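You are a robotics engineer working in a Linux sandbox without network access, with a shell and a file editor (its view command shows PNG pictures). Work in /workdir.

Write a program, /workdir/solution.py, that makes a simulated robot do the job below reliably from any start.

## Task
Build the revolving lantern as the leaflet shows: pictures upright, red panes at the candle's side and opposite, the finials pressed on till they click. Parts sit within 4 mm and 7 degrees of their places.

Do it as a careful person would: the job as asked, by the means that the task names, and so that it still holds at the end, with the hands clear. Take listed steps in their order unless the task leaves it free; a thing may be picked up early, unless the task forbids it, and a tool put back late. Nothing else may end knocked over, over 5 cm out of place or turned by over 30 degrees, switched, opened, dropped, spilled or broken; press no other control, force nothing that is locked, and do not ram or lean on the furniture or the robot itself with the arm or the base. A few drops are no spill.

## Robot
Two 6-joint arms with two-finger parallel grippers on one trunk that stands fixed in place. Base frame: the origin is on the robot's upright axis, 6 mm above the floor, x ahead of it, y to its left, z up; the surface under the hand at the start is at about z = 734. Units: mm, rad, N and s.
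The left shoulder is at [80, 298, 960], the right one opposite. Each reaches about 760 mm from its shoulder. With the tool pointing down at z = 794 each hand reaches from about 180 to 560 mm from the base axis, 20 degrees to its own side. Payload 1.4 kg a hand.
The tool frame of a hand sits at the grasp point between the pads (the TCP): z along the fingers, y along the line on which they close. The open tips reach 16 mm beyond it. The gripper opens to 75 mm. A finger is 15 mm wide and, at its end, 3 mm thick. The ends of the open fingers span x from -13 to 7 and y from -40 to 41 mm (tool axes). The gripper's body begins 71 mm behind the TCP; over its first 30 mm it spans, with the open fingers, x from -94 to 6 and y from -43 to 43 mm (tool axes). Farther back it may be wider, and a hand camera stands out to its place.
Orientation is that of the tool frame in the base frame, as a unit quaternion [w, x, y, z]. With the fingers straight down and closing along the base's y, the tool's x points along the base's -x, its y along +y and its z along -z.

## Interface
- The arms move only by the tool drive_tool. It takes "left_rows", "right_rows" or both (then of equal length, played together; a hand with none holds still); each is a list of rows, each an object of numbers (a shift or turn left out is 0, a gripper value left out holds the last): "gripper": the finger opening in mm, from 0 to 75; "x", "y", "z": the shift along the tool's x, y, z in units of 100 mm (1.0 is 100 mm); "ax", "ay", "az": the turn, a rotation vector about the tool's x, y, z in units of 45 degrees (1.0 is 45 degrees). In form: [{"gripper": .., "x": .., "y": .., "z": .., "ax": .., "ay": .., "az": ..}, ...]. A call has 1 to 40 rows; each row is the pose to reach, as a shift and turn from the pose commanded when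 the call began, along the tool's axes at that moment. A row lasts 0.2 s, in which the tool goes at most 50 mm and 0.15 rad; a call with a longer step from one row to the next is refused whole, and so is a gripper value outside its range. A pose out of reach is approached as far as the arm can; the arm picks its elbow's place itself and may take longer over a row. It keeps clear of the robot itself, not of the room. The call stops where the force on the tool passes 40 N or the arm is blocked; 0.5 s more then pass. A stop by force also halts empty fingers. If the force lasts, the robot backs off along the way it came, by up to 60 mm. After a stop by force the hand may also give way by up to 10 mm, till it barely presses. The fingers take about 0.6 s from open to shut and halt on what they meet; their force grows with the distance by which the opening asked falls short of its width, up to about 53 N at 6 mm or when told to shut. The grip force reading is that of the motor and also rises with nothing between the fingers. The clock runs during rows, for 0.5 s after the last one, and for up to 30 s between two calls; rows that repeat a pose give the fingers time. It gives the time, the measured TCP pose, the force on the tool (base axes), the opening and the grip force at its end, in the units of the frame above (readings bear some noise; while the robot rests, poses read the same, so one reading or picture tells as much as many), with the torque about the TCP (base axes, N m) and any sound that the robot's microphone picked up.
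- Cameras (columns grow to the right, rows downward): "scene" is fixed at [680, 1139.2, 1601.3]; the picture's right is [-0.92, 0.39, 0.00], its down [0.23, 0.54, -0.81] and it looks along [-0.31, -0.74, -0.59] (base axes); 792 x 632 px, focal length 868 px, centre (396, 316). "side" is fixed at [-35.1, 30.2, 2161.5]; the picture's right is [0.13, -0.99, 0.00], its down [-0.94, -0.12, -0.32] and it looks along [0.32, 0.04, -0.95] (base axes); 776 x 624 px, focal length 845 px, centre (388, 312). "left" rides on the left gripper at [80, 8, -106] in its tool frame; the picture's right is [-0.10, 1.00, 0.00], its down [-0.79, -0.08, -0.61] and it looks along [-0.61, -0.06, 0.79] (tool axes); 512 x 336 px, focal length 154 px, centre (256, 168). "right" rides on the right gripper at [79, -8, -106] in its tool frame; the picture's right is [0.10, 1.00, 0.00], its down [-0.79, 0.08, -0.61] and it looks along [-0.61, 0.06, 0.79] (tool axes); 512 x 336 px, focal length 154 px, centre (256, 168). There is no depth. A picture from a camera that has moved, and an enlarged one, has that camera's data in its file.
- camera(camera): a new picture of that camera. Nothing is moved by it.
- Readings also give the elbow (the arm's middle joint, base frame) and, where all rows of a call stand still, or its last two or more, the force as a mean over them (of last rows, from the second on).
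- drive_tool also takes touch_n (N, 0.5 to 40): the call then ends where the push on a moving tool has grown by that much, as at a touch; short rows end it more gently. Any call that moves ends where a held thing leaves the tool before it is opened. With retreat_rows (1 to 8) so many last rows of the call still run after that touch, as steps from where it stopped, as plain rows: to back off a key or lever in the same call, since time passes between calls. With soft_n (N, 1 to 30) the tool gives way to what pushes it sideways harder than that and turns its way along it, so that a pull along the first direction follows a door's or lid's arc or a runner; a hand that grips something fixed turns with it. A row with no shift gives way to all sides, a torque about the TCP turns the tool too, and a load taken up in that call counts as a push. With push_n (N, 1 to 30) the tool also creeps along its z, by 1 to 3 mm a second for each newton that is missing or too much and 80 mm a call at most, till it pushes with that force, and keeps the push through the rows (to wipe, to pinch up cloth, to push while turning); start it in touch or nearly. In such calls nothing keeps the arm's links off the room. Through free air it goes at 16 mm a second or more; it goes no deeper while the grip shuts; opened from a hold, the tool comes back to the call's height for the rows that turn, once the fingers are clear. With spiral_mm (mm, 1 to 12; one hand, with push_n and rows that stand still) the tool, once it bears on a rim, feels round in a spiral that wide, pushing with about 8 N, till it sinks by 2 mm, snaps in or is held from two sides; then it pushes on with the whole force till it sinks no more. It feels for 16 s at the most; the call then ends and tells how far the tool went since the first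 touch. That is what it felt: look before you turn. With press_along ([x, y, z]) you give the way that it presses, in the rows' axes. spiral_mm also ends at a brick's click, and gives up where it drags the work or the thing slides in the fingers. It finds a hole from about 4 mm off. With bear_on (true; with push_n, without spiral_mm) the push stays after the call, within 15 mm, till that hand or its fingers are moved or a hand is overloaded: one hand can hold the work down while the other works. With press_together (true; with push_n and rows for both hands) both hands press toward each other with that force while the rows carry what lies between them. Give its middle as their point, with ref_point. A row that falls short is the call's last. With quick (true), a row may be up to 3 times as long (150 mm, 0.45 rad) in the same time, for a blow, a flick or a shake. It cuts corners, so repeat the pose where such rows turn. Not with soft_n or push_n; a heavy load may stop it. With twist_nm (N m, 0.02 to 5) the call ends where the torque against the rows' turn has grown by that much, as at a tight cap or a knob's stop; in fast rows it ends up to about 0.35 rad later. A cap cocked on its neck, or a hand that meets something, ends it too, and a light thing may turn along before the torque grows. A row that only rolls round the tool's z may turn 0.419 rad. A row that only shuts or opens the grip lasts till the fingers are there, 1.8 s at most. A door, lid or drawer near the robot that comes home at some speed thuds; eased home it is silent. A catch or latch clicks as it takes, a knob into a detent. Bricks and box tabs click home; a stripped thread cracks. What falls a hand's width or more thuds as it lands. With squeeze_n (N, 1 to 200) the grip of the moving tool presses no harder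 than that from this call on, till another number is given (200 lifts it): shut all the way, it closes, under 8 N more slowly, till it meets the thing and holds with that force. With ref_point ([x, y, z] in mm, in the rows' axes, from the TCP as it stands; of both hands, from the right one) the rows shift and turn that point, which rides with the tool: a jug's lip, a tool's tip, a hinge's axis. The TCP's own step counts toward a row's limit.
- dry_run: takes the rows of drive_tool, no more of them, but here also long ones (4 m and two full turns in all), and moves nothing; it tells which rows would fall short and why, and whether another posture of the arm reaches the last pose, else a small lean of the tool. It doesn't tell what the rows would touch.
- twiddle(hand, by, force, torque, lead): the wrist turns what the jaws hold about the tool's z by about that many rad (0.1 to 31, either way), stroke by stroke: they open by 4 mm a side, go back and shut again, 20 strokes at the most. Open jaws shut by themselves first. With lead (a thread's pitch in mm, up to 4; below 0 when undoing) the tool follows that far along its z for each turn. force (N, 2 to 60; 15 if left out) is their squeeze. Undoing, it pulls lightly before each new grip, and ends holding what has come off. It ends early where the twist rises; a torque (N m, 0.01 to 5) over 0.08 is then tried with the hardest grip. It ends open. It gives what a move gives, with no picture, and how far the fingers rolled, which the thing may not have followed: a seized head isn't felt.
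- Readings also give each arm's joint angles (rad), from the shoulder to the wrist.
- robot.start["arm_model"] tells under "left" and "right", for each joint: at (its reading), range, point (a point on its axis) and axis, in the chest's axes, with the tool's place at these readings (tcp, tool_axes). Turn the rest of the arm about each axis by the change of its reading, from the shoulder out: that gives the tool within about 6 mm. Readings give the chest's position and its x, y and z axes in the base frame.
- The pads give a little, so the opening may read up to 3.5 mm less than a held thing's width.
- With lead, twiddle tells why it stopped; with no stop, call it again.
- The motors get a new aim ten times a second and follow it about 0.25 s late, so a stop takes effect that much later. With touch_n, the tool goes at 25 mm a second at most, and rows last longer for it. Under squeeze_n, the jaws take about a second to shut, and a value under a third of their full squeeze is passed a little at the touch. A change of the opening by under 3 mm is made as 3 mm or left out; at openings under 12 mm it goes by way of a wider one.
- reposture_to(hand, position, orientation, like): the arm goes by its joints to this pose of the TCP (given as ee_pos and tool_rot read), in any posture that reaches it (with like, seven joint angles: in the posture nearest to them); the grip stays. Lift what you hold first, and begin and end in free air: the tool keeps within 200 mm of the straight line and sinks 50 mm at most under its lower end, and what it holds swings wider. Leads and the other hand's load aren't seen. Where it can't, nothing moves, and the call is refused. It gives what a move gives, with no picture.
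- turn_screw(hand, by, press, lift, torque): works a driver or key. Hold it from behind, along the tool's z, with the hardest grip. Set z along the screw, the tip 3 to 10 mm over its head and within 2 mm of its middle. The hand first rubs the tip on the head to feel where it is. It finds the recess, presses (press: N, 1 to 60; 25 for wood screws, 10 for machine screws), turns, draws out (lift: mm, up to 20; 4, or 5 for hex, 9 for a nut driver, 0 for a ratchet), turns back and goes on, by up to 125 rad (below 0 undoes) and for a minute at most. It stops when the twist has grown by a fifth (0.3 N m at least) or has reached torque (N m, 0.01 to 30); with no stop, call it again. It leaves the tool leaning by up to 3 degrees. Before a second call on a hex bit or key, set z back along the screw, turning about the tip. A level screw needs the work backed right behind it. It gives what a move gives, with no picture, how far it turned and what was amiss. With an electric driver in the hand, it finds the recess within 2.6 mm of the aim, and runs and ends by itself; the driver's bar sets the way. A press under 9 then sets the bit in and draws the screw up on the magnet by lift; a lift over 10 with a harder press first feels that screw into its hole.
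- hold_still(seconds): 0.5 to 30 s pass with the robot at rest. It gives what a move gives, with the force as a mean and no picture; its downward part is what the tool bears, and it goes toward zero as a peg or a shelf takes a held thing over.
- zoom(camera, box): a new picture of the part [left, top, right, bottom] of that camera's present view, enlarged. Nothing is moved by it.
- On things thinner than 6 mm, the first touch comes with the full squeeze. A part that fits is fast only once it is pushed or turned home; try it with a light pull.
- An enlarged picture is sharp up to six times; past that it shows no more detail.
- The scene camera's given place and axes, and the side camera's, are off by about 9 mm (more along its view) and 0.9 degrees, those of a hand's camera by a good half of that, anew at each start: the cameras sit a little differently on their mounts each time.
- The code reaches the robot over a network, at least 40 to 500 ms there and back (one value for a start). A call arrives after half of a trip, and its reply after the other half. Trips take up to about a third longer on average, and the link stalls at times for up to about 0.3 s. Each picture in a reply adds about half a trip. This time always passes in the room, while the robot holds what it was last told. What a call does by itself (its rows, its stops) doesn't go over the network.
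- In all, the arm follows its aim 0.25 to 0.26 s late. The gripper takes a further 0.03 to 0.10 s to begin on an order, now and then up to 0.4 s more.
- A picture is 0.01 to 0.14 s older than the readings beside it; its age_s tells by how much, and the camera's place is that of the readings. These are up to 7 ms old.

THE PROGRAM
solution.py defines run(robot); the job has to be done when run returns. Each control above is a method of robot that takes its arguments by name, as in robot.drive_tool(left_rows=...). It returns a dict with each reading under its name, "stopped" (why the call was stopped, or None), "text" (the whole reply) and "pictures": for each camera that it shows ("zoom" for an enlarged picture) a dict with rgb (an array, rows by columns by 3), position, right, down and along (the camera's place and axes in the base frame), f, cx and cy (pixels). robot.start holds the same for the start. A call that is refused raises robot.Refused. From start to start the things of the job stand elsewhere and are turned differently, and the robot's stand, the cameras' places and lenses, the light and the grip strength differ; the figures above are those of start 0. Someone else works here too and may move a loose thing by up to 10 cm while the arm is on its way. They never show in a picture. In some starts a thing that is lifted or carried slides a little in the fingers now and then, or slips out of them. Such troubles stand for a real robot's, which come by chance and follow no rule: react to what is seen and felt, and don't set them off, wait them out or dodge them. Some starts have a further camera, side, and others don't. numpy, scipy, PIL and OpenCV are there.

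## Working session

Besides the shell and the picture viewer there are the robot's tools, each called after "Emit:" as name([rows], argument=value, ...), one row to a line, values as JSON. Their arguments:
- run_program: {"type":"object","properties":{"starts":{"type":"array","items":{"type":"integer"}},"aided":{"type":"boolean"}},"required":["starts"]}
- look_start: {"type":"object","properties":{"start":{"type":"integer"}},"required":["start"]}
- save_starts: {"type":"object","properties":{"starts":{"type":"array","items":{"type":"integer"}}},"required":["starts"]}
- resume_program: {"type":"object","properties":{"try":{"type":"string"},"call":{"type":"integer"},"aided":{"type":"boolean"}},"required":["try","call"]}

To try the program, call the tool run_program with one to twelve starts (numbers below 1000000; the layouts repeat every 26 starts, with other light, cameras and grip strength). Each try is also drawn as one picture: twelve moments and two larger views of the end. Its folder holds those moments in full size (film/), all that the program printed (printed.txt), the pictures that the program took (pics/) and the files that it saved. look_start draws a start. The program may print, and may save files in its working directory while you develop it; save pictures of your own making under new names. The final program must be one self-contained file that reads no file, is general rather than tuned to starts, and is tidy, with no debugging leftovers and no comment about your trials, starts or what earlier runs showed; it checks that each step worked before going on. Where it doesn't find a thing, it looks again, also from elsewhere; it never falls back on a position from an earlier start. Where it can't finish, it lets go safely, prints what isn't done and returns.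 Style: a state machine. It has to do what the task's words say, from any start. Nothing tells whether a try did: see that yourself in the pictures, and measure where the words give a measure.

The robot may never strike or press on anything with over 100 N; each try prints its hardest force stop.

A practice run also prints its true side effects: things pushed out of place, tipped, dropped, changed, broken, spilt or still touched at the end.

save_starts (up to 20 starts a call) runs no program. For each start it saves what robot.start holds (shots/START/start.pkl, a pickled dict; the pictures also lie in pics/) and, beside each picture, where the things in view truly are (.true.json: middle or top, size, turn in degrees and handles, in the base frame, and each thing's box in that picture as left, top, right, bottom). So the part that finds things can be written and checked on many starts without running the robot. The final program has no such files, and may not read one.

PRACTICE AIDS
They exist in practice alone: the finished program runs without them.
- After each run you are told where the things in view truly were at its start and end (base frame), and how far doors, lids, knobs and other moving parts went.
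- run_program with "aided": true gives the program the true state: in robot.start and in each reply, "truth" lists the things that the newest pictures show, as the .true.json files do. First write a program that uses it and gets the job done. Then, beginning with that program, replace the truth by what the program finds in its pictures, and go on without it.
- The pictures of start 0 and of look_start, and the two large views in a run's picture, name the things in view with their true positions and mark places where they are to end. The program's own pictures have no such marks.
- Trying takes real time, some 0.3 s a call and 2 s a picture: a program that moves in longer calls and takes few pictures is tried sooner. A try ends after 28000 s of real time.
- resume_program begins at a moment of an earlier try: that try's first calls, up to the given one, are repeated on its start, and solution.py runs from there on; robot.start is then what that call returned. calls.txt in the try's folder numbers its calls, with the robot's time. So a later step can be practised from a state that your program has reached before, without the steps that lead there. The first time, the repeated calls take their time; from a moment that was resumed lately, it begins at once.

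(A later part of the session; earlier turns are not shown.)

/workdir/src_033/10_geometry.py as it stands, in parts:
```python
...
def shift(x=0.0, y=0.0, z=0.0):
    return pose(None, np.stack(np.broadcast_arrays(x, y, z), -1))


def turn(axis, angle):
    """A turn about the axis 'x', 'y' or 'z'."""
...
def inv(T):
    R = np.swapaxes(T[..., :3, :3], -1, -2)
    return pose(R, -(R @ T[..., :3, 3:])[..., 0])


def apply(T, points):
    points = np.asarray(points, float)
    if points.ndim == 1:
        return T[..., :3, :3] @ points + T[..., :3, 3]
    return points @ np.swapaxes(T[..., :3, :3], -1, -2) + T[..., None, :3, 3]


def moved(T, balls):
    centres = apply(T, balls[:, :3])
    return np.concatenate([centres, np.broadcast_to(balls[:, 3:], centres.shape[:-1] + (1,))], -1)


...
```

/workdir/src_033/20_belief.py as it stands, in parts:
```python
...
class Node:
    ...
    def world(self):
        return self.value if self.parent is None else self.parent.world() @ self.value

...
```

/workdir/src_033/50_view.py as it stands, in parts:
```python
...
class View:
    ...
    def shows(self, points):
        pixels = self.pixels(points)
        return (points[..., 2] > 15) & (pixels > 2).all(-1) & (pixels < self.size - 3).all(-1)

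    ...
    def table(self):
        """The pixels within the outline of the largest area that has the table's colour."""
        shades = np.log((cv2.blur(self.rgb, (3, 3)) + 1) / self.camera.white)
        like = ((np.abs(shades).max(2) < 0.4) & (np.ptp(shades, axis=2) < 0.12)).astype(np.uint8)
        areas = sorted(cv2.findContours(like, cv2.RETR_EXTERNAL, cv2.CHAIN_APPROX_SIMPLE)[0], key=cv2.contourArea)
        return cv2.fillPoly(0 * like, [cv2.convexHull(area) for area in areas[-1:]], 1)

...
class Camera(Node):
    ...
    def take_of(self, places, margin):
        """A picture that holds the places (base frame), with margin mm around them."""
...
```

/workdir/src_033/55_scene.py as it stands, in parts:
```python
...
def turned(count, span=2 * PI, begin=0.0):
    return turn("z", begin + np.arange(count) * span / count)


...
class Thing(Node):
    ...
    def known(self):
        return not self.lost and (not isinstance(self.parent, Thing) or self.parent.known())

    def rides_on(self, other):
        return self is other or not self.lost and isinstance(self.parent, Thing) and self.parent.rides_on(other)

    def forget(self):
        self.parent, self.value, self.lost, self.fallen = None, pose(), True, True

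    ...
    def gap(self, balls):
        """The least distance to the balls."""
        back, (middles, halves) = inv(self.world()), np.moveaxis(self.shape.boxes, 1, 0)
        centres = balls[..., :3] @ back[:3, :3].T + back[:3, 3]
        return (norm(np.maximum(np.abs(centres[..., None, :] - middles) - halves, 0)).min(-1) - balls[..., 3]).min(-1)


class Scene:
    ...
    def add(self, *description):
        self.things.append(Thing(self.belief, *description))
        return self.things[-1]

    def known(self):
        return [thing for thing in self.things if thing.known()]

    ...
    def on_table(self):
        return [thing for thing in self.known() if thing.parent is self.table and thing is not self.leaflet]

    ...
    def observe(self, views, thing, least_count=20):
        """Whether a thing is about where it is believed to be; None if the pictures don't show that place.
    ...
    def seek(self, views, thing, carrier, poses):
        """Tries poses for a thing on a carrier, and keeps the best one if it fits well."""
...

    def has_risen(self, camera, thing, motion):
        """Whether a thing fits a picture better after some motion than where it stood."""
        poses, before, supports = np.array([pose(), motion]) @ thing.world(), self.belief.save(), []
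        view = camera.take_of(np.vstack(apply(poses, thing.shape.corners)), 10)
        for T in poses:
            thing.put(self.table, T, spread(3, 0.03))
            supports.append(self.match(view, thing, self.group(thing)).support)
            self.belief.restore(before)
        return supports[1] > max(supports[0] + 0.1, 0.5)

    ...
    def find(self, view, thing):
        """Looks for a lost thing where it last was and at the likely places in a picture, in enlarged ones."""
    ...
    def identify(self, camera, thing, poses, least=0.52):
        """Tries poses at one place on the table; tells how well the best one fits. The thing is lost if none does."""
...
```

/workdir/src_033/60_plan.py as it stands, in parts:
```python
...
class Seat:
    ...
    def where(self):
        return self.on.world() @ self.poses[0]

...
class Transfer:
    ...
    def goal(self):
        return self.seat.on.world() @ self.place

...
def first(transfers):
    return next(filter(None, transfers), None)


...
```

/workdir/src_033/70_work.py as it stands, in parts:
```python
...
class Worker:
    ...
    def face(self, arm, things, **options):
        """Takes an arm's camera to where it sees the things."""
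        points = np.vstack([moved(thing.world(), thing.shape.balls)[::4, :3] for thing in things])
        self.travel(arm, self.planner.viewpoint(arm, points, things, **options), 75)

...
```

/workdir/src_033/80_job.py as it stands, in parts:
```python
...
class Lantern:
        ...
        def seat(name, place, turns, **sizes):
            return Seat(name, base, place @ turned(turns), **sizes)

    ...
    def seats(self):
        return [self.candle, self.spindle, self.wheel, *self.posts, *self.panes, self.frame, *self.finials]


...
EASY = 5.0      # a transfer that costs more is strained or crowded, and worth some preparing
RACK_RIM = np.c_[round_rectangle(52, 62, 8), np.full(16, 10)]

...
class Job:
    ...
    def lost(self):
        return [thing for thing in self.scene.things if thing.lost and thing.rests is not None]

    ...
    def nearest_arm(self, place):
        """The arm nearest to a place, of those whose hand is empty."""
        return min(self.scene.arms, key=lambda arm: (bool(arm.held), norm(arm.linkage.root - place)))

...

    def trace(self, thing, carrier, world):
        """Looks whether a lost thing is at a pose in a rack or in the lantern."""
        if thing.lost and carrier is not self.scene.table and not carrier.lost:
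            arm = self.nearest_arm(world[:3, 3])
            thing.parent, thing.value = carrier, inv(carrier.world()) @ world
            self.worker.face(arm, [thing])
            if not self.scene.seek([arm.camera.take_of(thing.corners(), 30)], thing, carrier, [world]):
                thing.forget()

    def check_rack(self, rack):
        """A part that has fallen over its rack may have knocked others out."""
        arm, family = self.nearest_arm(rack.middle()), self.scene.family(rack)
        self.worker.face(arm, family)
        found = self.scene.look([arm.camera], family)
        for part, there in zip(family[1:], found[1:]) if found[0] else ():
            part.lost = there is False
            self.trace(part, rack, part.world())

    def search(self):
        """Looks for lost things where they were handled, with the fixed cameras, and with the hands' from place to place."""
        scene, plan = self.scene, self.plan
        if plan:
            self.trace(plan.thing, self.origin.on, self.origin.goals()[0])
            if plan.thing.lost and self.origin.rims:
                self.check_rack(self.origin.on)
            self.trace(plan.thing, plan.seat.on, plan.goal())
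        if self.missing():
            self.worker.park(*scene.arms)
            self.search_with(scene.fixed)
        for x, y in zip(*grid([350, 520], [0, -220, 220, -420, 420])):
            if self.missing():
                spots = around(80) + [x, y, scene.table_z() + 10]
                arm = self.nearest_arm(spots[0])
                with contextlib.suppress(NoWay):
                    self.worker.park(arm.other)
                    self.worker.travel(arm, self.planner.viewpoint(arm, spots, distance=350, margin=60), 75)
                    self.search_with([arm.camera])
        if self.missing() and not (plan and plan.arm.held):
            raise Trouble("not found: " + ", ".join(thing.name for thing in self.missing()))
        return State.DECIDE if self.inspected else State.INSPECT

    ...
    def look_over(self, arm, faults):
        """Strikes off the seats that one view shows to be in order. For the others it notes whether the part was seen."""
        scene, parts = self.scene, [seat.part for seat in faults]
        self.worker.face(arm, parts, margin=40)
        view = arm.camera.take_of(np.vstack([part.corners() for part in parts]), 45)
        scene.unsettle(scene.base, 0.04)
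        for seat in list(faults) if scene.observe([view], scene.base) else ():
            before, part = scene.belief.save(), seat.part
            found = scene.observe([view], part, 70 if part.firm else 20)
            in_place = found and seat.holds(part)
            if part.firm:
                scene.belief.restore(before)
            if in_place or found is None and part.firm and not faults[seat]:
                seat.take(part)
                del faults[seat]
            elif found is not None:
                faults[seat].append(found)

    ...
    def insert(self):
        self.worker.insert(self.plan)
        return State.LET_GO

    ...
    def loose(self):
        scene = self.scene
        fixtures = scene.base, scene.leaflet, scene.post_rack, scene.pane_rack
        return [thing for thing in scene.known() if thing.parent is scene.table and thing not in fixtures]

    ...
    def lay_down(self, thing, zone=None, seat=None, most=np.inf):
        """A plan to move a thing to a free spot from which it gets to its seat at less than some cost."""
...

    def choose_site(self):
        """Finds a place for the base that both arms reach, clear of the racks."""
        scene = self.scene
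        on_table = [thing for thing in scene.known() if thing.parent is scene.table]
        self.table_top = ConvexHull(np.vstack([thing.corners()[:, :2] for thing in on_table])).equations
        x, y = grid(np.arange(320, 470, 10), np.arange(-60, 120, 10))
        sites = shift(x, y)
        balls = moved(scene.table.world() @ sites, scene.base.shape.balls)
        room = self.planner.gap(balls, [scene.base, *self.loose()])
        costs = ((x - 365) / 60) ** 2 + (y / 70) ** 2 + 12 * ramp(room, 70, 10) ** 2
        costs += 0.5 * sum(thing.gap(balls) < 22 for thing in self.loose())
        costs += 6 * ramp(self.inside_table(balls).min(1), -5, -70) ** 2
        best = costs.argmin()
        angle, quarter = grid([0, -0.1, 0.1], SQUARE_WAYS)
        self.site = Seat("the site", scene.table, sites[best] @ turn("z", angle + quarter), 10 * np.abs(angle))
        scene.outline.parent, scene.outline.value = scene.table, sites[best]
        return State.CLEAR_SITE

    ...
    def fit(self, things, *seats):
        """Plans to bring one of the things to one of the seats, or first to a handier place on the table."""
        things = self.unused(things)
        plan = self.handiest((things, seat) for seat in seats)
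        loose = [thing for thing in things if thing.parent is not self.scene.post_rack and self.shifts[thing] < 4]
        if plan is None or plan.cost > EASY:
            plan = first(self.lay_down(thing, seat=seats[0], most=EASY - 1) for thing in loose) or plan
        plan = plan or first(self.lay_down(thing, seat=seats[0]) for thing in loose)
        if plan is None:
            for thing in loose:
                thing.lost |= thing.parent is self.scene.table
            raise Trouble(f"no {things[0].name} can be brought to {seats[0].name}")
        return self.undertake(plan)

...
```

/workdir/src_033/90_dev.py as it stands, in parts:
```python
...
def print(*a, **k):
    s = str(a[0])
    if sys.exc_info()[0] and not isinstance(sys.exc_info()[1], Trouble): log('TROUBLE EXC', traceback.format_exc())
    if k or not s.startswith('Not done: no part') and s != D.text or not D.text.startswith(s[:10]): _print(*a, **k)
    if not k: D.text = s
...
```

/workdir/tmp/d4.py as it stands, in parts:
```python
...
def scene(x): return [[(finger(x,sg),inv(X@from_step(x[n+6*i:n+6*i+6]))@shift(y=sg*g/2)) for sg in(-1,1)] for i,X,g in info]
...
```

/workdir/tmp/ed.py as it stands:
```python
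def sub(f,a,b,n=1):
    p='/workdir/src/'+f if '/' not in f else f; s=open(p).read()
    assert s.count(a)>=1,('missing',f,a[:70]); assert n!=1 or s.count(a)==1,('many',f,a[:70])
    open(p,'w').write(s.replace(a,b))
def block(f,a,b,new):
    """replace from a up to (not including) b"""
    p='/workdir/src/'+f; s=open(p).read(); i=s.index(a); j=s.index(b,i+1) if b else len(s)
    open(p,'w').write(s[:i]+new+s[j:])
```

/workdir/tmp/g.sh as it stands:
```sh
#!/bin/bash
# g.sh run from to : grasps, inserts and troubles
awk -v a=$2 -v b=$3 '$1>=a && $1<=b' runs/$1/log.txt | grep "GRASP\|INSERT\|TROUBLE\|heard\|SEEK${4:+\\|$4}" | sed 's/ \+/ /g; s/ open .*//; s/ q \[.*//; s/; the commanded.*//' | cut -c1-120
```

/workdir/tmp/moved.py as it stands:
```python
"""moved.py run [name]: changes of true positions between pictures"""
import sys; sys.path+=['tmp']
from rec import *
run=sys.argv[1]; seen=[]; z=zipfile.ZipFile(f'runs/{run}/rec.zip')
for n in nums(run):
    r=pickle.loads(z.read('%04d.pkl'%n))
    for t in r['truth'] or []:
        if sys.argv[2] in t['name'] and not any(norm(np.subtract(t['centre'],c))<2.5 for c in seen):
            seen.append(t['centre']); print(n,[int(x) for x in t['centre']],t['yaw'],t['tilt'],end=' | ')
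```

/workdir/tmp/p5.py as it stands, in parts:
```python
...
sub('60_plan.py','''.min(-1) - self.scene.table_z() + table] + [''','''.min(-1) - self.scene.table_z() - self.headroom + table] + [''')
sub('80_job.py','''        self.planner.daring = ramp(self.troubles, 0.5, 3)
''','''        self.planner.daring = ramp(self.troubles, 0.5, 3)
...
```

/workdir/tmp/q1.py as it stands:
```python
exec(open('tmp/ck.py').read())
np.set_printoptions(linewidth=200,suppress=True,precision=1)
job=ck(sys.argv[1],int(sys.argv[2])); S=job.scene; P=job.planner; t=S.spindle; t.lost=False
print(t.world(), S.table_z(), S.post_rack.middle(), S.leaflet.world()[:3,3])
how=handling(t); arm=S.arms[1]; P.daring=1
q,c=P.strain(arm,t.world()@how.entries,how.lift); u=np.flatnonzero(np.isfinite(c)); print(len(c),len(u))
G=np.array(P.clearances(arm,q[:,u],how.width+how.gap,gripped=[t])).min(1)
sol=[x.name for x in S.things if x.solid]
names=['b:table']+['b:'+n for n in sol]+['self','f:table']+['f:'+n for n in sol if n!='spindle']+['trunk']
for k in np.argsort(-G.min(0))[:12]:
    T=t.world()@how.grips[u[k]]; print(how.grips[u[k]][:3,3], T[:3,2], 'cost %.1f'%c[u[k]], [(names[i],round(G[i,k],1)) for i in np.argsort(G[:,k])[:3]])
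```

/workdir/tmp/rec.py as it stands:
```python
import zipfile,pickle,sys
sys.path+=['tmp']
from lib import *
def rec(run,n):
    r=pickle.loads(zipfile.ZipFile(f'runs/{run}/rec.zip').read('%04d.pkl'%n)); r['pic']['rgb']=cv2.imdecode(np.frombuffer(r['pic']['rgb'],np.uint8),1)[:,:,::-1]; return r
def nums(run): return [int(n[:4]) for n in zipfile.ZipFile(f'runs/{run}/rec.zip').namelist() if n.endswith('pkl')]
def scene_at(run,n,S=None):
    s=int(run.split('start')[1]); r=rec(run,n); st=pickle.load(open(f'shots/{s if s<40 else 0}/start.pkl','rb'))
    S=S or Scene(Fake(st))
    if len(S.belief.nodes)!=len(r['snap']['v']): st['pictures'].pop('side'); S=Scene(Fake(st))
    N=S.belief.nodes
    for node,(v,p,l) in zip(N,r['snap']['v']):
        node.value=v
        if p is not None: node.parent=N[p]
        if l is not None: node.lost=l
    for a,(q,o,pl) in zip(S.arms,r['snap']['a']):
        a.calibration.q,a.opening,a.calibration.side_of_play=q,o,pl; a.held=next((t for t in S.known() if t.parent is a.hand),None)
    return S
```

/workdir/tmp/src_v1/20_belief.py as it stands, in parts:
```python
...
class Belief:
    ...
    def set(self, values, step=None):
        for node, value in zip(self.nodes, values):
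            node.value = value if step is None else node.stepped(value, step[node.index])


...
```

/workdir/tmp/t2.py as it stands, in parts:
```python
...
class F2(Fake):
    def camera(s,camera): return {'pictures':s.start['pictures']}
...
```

```bash
cd /workdir && python3 - <<'E'
import sys; sys.path.insert(0,'tmp')
from ed import *
sub('80_job.py','''RACK_RIM = np.c_''','''ASKEW = np.vstack([turned(6) @ turn("y", tilt) @ inv(turned(6)) for tilt in (0.3, 0.7)])
RACK_RIM = np.c_''')
block('80_job.py','    def trace(self','    def check_rack','''    def trace(self, thing, carrier, world):
        """Looks whether a lost thing is at a pose in a rack or in the lantern, or leans in its hole there."""
        if thing.lost and carrier is not self.scene.table and not carrier.lost:
            arm, askew = self.nearest_arm(world[:3, 3]), thing.name in ("candle", "spindle", "post")
            thing.parent, thing.value = carrier, inv(carrier.world()) @ world
            self.worker.face(arm, [thing])
            for poses in (world[None], shift(z=6) @ world @ ASKEW)[:1 + askew]:
                view = arm.camera.take_of(np.vstack(apply(poses, thing.shape.corners)), 30)
                if self.scene.seek([view], thing, carrier, poses):
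                    return
            thing.forget()

''')
sub('80_job.py','''            self.trace(plan.thing, plan.seat.on, plan.goal())
''','''            self.trace(plan.thing, plan.seat.on, plan.goal())
        for thing in self.lost():
            if thing.parent is scene.base:
                self.trace(thing, scene.base, thing.world())
''')
sub('80_job.py','''        plan = plan or first(self.lay_down(thing, seat=seats[0]) for thing in loose)
        if plan is None:
''','''        plan = plan or first(self.lay_down(thing, seat=seats[0]) for thing in loose) or self.unblock(things[0], seats[0])
        if plan is None:
''')
sub('80_job.py','''    def choose_site(self):''','''    def unblock(self, thing, seat):
        """A plan to move a loose thing that lies close by another one, or by that one's seat."""
        zone = np.vstack([moved(T, thing.shape.balls) for T in (thing.world(), seat.where())])
        return first(self.lay_down(other, zone + [0, 0, 0, 30]) for other in self.loose()
                     if other is not thing and other.gap(zone) < 45 and self.shifts[other] < 4)

    def choose_site(self):''')
E
./build.py dev FIT_WHEEL 031_start106 307; grep -n "" runs/031_start106/calls.txt | sed -n '305,310p' | cut -c1-120
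```

```text
2886 lines
305:305 610.8 s hold_still
306:306 611.0 s camera
307:307 611.4 s zoom
308:308 612.8 s drive_tool
309:309 617.0 s drive_tool
310:310 617.3 s zoom
```

Emit:
resume_program(try="031_start106", call=307)

```text
start 106: the program ran to its end; ended at 848 s after 136 calls; force stops 0; side effects: none; picture: runs/034_start106/film.png
truly, at the start (base frame, mm): lantern base middle [358.0, 146.0, 759.0], turned -75.0 degrees; lantern post middle [551.0, -5.0, 838.0], turned -76.0 degrees; lantern post middle [564.0, -58.0, 838.0], turned -76.0 degrees; lantern post middle [578.0, -112.0, 838.0], turned -76.0 degrees; lantern post middle [591.0, -165.0, 838.0], turned -76.0 degrees; lantern pane middle [432.0, 412.0, 818.0], turned -83.0 degrees; lantern pane middle [468.0, 416.0, 818.0], turned -83.0 degrees; lantern pane middle [507.0, 421.0, 818.0], turned -83.0 degrees; lantern pane middle [543.0, 425.0, 818.0], turned -83.0 degrees; battery candle middle [371.0, -137.0, 772.0], turned -134.0 degrees; spindle middle [538.0, 48.0, 826.0], turned -76.0 degrees; vane wheel middle [461.0, -226.0, 782.0], turned -83.0 degrees; top frame middle [326.0, 338.0, 754.0], turned -177.0 degrees; finial middle [248.0, 15.0, 759.0], turned 72.0 degrees; finial middle [331.0, 7.0, 759.0], turned 107.0 degrees; finial middle [328.0, -93.0, 759.0], turned -5.0 degrees
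truly, at the end (base frame, mm): lantern base middle [365.0, 22.0, 759.0], turned -89.0 degrees; lantern post middle [512.0, -147.0, 838.0], turned -39.0 degrees; lantern post middle [554.0, -181.0, 838.0], turned -41.0 degrees; lantern post middle [597.0, -216.0, 838.0], turned -40.0 degrees; lantern post middle [639.0, -252.0, 838.0], turned -40.0 degrees; lantern pane middle [432.0, 412.0, 818.0], turned -83.0 degrees; lantern pane middle [468.0, 416.0, 818.0], turned -83.0 degrees; lantern pane middle [507.0, 421.0, 818.0], turned -83.0 degrees; lantern pane middle [543.0, 425.0, 818.0], turned -83.0 degrees; battery candle middle [335.0, 21.0, 777.0], turned -64.0 degrees; spindle middle [393.0, -149.0, 757.0], turned 89.0 degrees; vane wheel middle [461.0, -226.0, 782.0], turned -83.0 degrees; top frame middle [326.0, 338.0, 754.0], turned -177.0 degrees; finial middle [411.0, -143.0, 759.0], turned -52.0 degrees; finial middle [496.0, 213.0, 759.0], turned 100.0 degrees; finial middle [537.0, 284.0, 759.0], turned 79.0 degrees
EXAMINE: the candle is not where it seemed to lie
INSERT: the left arm fell short of a pose
FIT_SPINDLE: no spindle can be brought to the centre hole
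Not done: no part sits at the centre hole.
calls 443 t 847.4
```

```bash
cd /workdir && bash tmp/g.sh 034_start106 300 450 "==" | grep -v "RECOVER\|INSPECT" | head -40; python3 tmp/moved.py 031_start106 spindle | head -5
```

```text
308 == SEARCH t=613 cpu=1
310 SEEK False ['cand:49/3/3.4'] [329.4 19. 776.5]
311 SEEK False ['cand:55/5/6.2*'] [335.9 20.7 781.5]
356 == EXAMINE t=680 cpu=28
364 TROUBLE the candle is not where it seemed to lie
364 == SEARCH t=691 cpu=33
366 SEEK False ['cand:68/19/8.9'] [329.8 18.7 776.5]
367 SEEK True ['cand:78/3/4.3*'] [330.3 29.1 779.9]
373 == FIT_CANDLE t=716 cpu=36
376 GRASP candle left [330.7 24.4 779.4] lean 49 cost 0.3
387 == CARRY t=741 cpu=37
391 INSERT candle the candle's well [329.5 19. 753.7] lean 28
398 TROUBLE the left arm fell short of a pose
400 == SEARCH t=763 cpu=40
400 == CARRY t=763 cpu=40
405 INSERT candle the candle's well [331.6 17.4 753.3] lean -1
419 == FIT_SPINDLE t=786 cpu=43
419 TROUBLE no spindle can be brought to the centre hole
419 == SEARCH t=786 cpu=43
421 == FIT_SPINDLE t=791 cpu=45
421 TROUBLE no spindle can be brought to the centre hole
421 == SEARCH t=791 cpu=45
423 == FIT_SPINDLE t=796 cpu=47
423 TROUBLE no spindle can be brought to the centre hole
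423 == SEARCH t=796 cpu=47
425 == FIT_SPINDLE t=800 cpu=48
425 TROUBLE no spindle can be brought to the centre hole
425 == SEARCH t=800 cpu=48
427 == FIT_SPINDLE t=805 cpu=50
427 TROUBLE no spindle can be brought to the centre hole
427 == SEARCH t=805 cpu=50
429 == FIT_SPINDLE t=810 cpu=51
429 TROUBLE no spindle can be brought to the centre hole
429 == SEARCH t=810 cpu=51
431 == FIT_SPINDLE t=814 cpu=53
431 TROUBLE no spindle can be brought to the centre hole
431 == SEARCH t=814 cpu=53
433 == FIT_SPINDLE t=820 cpu=54
433 TROUBLE no spindle can be brought to the centre hole
433 == SEARCH t=820 cpu=54
5 [538, 48, 826] -76.0 0 | 217 [415, -113, 826] -26.0 3 | 225 [413, -115, 826] -24.0 0 | 229 [393, -149, 757] 109.0 92 | 
```

```bash
cd /workdir && OMP_NUM_THREADS=1 python3 tmp/q1.py 034_start106 429 2>&1 | cut -c1-170 | head -12
```

```text
[[  -0.7   -0.7    0.   851.4]
 [   0.7   -0.7    0.  -399.7]
 [   0.     0.     1.   755.7]
 [   0.     0.     0.     1. ]] 747.8426105395016 [ 771.  -324.6  758.7] [554.7  72.1 747.7]
192 0
```

```bash
cd /workdir && for d in shots/*; do ls $d/pics | grep -q side || echo -n "$d "; done; echo; for d in runs/0{19,20,21,23,27,31,32,33}_start*; do grep -q "identify side" $d/log.txt || echo -n "${d:5} "; done; echo; grep "rack" runs/034_start106/log.txt | grep identify | cut -c1-110 | head -14
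```

```text
031_start106 031_start111 031_start113 031_start118 031_start127 
```

```bash
cd /workdir && python3 - <<'E'
import sys; sys.path.insert(0,'tmp')
from ed import *
sub('80_job.py','''            for thing in loose:
                thing.lost |= thing.parent is self.scene.table
''','''            for carrier in self.scene.on_table():
                carrier.lost = any(thing.rides_on(carrier) for thing in things)
''')
E
python3 tmp/show.py 032_start1030 3 -162 -268 -398; bash tmp/g.sh 032_start1030 160 420 "identify.* [a-z]*:[6-9][0-9]" | grep -v "!" | head -20
```

```text
160 TROUBLE the vane wheel did not stay at the spindle
209 identify right whee:81/16/37.3 [337.8 80.4 798.6]
218 identify left whee:95/0/6.5 [336.8 85.5 802.1]
259 identify right spin:95/1/13.0* [392.1 8.3 748.2]
268 TROUBLE the spindle is not where it seemed to lie
350 identify right spin:90/0/7.7* [399.9 12. 746.2]
365 TROUBLE the spindle is not where it seemed to lie
385 identify scene spin:81/1/12.0* [380.6 -16.4 744. ]
394 identify right spin:80/18/43.4* [402.2 6.6 746.6]
399 TROUBLE no spindle can be brought to the centre hole
409 identify side spin:74/0/3.8 [387.5 -3. 755.9]
411 TROUBLE no spindle can be brought to the centre hole
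420 identify side spin:76/0/0.0 [387.4 -3. 755.9]
```

View /workdir/tmp/a.png

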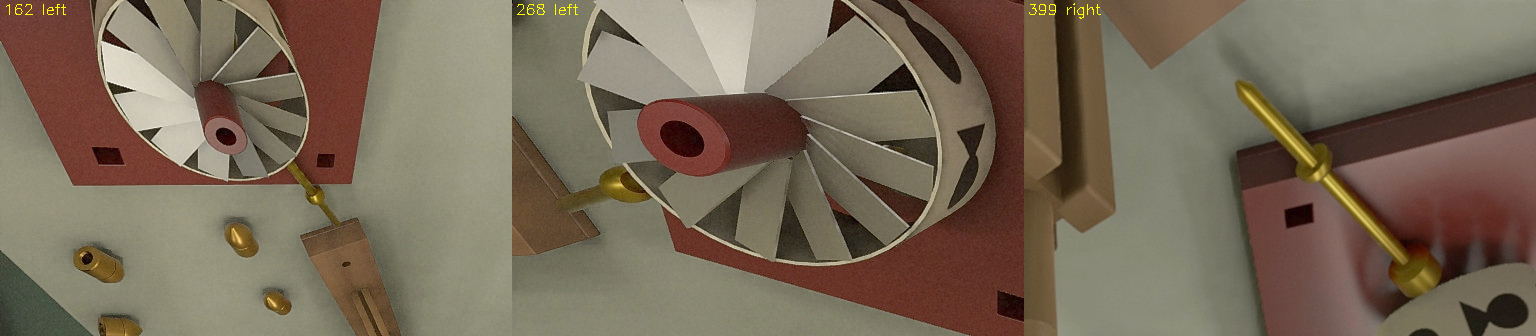

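```bash
cd /workdir && python3 - <<'E'
import sys; sys.path.insert(0,'tmp')
from ed import *
block('55_scene.py','    def find(self, view, thing):','    def identify(self','''    def find(self, view, thing):
        """Looks for a lost thing where it last was and at the likely places in a picture, in enlarged ones."""
        thing.fallen |= isinstance(thing.parent, Thing)
        guesses = [self.table.world() @ poses for poses in itertools.islice(self.guesses(view, thing), 3 + 2 * thing.fallen)]
        if thing.fallen and self.base.known():
            guesses = [choice for poses in guesses for choice in self.on_or_by_base(view, thing, poses)]
        if thing.parent is self.table and view.shows(apply(inv(view.camera.world()), thing.middle())):
            guesses.append([thing.world()])
        least, best = {"leaflet": 0.42, "finial": 0.7}.get(thing.name, 0.66 if thing.fallen else 0.6), 0
        for poses in guesses:
            if not best or thing.fallen and best < 0.9:
                best = self.identify(view.camera, thing, poses, best or least) or best
        thing.lost = not best

    def on_or_by_base(self, view, thing, poses):
        """What seems to lie on the table may lie nearer to the camera, on top of the base."""
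        middle = apply(poses[0], thing.shape.middle)
        sight = view.camera.world()[:3, 3] - middle
        nearer = shift(*sight * 20 / sight[2])
        return [nearer @ poses, poses] if np.abs(apply(inv(self.base.world()) @ nearer, middle)[:2]).max() < 90 else [poses]

''')
E
./build.py dev FIT_POST 032_start1030 160
```

```text
2895 lines
```

Emit:
resume_program(try="032_start1030", call=160)

```text
start 1030: the program ran to its end; ended at 1287 s after 749 calls; force stops 0; side effects: none; picture: runs/035_start1030/film.png
truly, at the start (base frame, mm): lantern base middle [364.0, 109.0, 747.0], turned 172.0 degrees; lantern post middle [450.0, -159.0, 825.0], turned -69.0 degrees; lantern post middle [470.0, -210.0, 825.0], turned -69.0 degrees; lantern post middle [489.0, -261.0, 825.0], turned -69.0 degrees; lantern post middle [509.0, -313.0, 825.0], turned -69.0 degrees; lantern pane middle [431.0, 403.0, 806.0], turned -97.0 degrees; lantern pane middle [466.0, 399.0, 806.0], turned -97.0 degrees; lantern pane middle [506.0, 394.0, 806.0], turned -97.0 degrees; lantern pane middle [542.0, 390.0, 806.0], turned -97.0 degrees; battery candle middle [383.0, -332.0, 760.0], turned -178.0 degrees; spindle middle [430.0, -107.0, 813.0], turned -69.0 degrees; vane wheel middle [544.0, 69.0, 770.0], turned -9.0 degrees; top frame middle [294.0, 369.0, 742.0], turned 9.0 degrees; finial middle [351.0, -79.0, 746.0], turned -73.0 degrees; finial middle [256.0, -180.0, 746.0], turned 157.0 degrees; finial middle [266.0, -101.0, 746.0], turned 120.0 degrees
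truly, at the end (base frame, mm): lantern base middle [349.0, 59.0, 747.0], turned 179.0 degrees; lantern post middle [449.0, -159.0, 825.0], turned -69.0 degrees; lantern post middle [469.0, -210.0, 825.0], turned -69.0 degrees; lantern post middle [489.0, -261.0, 825.0], turned -69.0 degrees; lantern post middle [509.0, -312.0, 825.0], turned -69.0 degrees; lantern pane middle [431.0, 403.0, 806.0], turned -97.0 degrees; lantern pane middle [466.0, 399.0, 806.0], turned -97.0 degrees; lantern pane middle [506.0, 394.0, 806.0], turned -97.0 degrees; lantern pane middle [542.0, 390.0, 806.0], turned -97.0 degrees; battery candle middle [349.0, 89.0, 765.0], turned -124.0 degrees; spindle middle [385.0, -1.0, 762.0], turned 56.0 degrees; vane wheel middle [340.0, 54.0, 802.0], turned 71.0 degrees; top frame middle [294.0, 369.0, 742.0], turned 9.0 degrees; finial middle [351.0, -79.0, 746.0], turned -73.0 degrees; finial middle [256.0, -180.0, 746.0], turned 157.0 degrees; finial middle [266.0, -101.0, 746.0], turned 120.0 degrees
LET_GO: the vane wheel did not stay at the spindle
SEARCH: not found: vane wheel
EXAMINE: the vane wheel is not where it seemed to lie
SEARCH: not found: vane wheel
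Not done: no part sits at the spindle.
calls 909 t 1286.9
```

```bash
cd /workdir && bash tmp/g.sh 035_start1030 160 420 "identify.*[a-z]*:[5-9][0-9]/" | head -40
```

```text
163 SEEK False ['!whee:25/2/3.7'] [350.1 59.3 838.1]
188 identify right whee:84/11/30.2 [337.9 81. 798.1]
189 identify right !whee:55/9/29.1 [337.9 81. 798.1]
190 identify right !whee:84/7/17.3 [337.9 81. 798.1]
191 identify right !whee:81/20/44.0 [337.9 81. 798.1]
196 identify left whee:97/0/1.7 [337.4 81.7 798.8]
200 GRASP vane wheel left [337. 82.1 799. ] lean 33 cost 1.0
213 INSERT vane wheel the spindle [350.3 59.3 805.1] lean 18
231 TROUBLE the vane wheel did not stay at the spindle
233 SEEK False ['!whee:29/20/13.1'] [350.4 59.6 838. ]
278 identify right !whee:51/10/15.8 [ 0. 0. 33.]
311 TROUBLE not found: vane wheel
313 SEEK False ['!whee:35/13/10.5'] [350.4 59.3 838.5]
355 identify right !whee:52/9/19.0 [ 0. 0. 33.]
384 TROUBLE not found: vane wheel
386 SEEK False ['!whee:40/24/14.6'] [350.2 59.2 838.8]
412 identify right !whee:53/10/13.6 [ 0. 0. 33.]
416 identify right !whee:82/16/26.4 [ 0. 0. 33.]
```

```bash
cd /workdir && awk '$1>=191 && $1<=196' runs/035_start1030/log.txt | cut -c1-100; cat tmp/rec.py | head -20; python3 - <<'E'
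import zipfile,pickle
z=zipfile.ZipFile('runs/035_start1030/rec.zip')
for n in list(range(192,196))+[214,215]:
    try: r=pickle.loads(z.read('%04d.pkl'%n))
    except KeyError: continue
    print(n,r['cam'],[(e['name'],round(e['sup'],2),e['count'],round(e['sur'])) for e in r['m']][:6])
E
python3 tmp/show.py 035_start1030 3 193 214 -233
```

```text
191   identify right !whee:81/20/44.0 [337.9  81.  798.1]
191 == INSPECT t=280 cpu=7
192   glide l 1 [317.  97. 950.] off 8 open 75.0
193 == EXAMINE t=288 cpu=9
194   glide l 1 [243. 176. 850.] off 7 open 75.0
196   identify left whee:97/0/1.7 [337.4  81.7 798.8]
import zipfile,pickle,sys
sys.path+=['tmp']
from lib import *
def rec(run,n):
    r=pickle.loads(zipfile.ZipFile(f'runs/{run}/rec.zip').read('%04d.pkl'%n)); r['pic']['rgb']=cv2.imdecode(np.frombuffer(r['pic']['rgb'],np.uint8),1)[:,:,::-1]; return r
def nums(run): return [int(n[:4]) for n in zipfile.ZipFile(f'runs/{run}/rec.zip').namelist() if n.endswith('pkl')]
def scene_at(run,n,S=None):
    s=int(run.split('start')[1]); r=rec(run,n); st=pickle.load(open(f'shots/{s if s<40 else 0}/start.pkl','rb'))
    S=S or Scene(Fake(st))
    if len(S.belief.nodes)!=len(r['snap']['v']): st['pictures'].pop('side'); S=Scene(Fake(st))
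    N=S.belief.nodes
    for node,(v,p,l) in zip(N,r['snap']['v']):
        node.value=v
        if p is not None: node.parent=N[p]
        if l is not None: node.lost=l
    for a,(q,o,pl) in zip(S.arms,r['snap']['a']):
        a.calibration.q,a.opening,a.calibration.side_of_play=q,o,pl; a.held=next((t for t in S.known() if t.parent is a.hand),None)
    return S
193 left [('base', np.float64(0.72), 262, 1), ('base', np.float64(0.72), 262, 0), ('spindle', np.float64(0.08), 50, 0)]
195 left []
214 right [('base', np.float64(0.54), 302, 0), ('base', np.float64(0.57), 302, 1), ('base', np.float64(0.55), 304, 1), ('vane wheel', np.float64(0.84), 192, 1), ('vane wheel', np.float64(0.84), 192, 0), ('vane wheel', np.float64(0.7), 193, 3)]
215 left [('base', np.float64(0.65), 231, 1), ('base', np.float64(0.67), 232, 1), ('base', np.float64(0.67), 230, 1), ('vane wheel', np.float64(0.79), 184, 3), ('vane wheel', np.float64(0.78), 184, 3), ('vane wheel', np.float64(0.85), 183, 0)]
```

View /workdir/tmp/a.png

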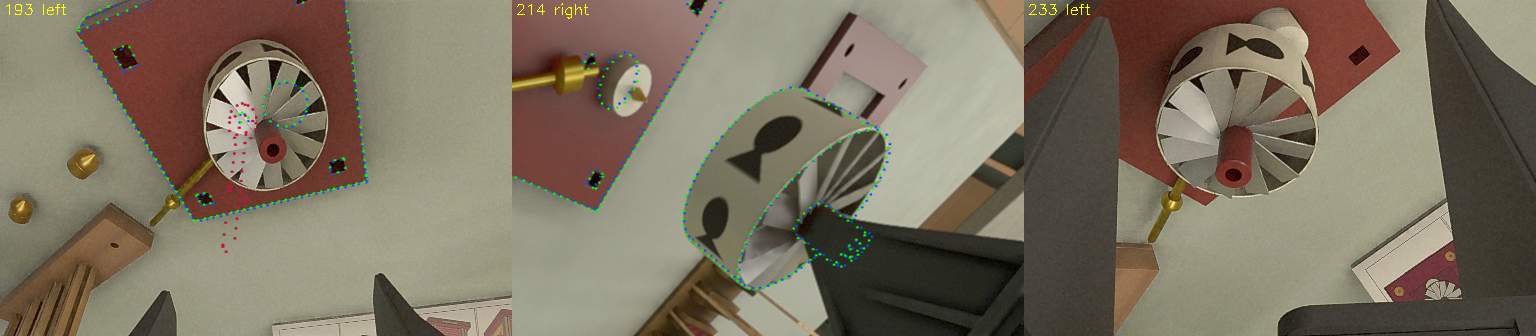

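```bash
cd /workdir && python3 - <<'E'
import sys; sys.path.insert(0,'tmp')
from ed import *
sub('80_job.py','''            found = scene.observe([view], part, 70 if part.firm else 20)
''','''            found = not scene.is_gone(view, part) and scene.observe([view], part, 70 if part.firm else 20)
''')
sub('55_scene.py','''    def has_risen(self''','''    def is_gone(self, view, part):
        """Whether next to nothing fits a firmly seated part in a picture that should show a good deal of it."""
        match = self.match(view, part)
        return part.firm and match.count >= 30 and match.share > 0.3 and match.support < 0.2

    def has_risen(self''')
E
grep -n "share" src/50_view.py; cat > tmp/gone.py <<'E'
import zipfile,pickle,glob,re,collections
out=collections.defaultdict(list)
for d in sorted(glob.glob('runs/03[23]_start*')):
    L=open(d+'/log.txt').read().split('\n'); z=zipfile.ZipFile(d+'/rec.zip')
    st=[(int(l.split()[0]),l.split()[2]) for l in L if ' == ' in l]
    for (a,s),(b,_) in zip(st,st[1:]+[(st[-1][0]+8,'')]):
        if s!='INSPECT': continue
        for n in range(a+1,b+1):
            try: r=pickle.loads(z.read('%04d.pkl'%n))
            except KeyError: continue
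            seen=set()
            for e in r['m']:
                if e['i'] in seen: continue
                seen.add(e['i'])
                if e['count']>=30: out[e['name']].append((round(float(e['sup']),2),e['count'],d[-4:],n))
for k,v in out.items(): print(k,len(v),sorted(v)[:4])
E
python3 tmp/gone.py
```

```text
163:        self.share = kept.sum() / max(unscreened, 1)
base 55 [(0.63, 273, '1030', 213), (0.66, 326, '1030', 215), (0.7, 310, '1030', 211), (0.7, 1201, '1014', 473)]
vane wheel 29 [(0.7, 32, '1036', 705), (0.7, 46, '1016', 696), (0.73, 33, '1032', 689), (0.73, 46, '1020', 736)]
post 106 [(0.4, 46, '1023', 687), (0.42, 30, '1036', 705), (0.44, 37, '1032', 528), (0.53, 35, '1020', 847)]
pane 52 [(0.45, 48, '1022', 715), (0.51, 194, '1014', 471), (0.54, 32, '1024', 679), (0.59, 119, '1014', 473)]
top frame 31 [(0.85, 321, '1029', 737), (0.86, 278, '1032', 689), (0.86, 321, '1018', 647), (0.86, 411, '1033', 625)]
finial 64 [(0.55, 37, '1022', 715), (0.57, 57, '1019', 747), (0.58, 37, '1034', 765), (0.6, 36, '1024', 679)]
spindle 6 [(0.11, 78, '1030', 215), (0.15, 110, '1030', 211), (0.31, 66, '1030', 213), (0.81, 102, '1023', 167)]
candle 3 [(0.87, 44, '1023', 167), (0.95, 41, '1023', 184), (1.0, 64, '1023', 159)]
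```

```bash
cd /workdir && sed -i 's/match.share > 0.3 and match.support < 0.2/match.share > 0.3 and match.support < 0.3/' src/55_scene.py && ./build.py dev; OMP_NUM_THREADS=1 python3 tmp/sim.py 9 2>&1 | tail -2 | cut -c1-200
```

```text
2900 lines
9 t=982 cpu=35 fiL2 fiL5 fiL7 vaR4 RACKL2 RACKL0 toL0 fiL0 fiR1 fiL0 fiL1 fiL0 fiL1 fiR0  {'the left arm has no free way', "AttributeError: 'NoneType' object has no attribute 'camera'\n"}
```

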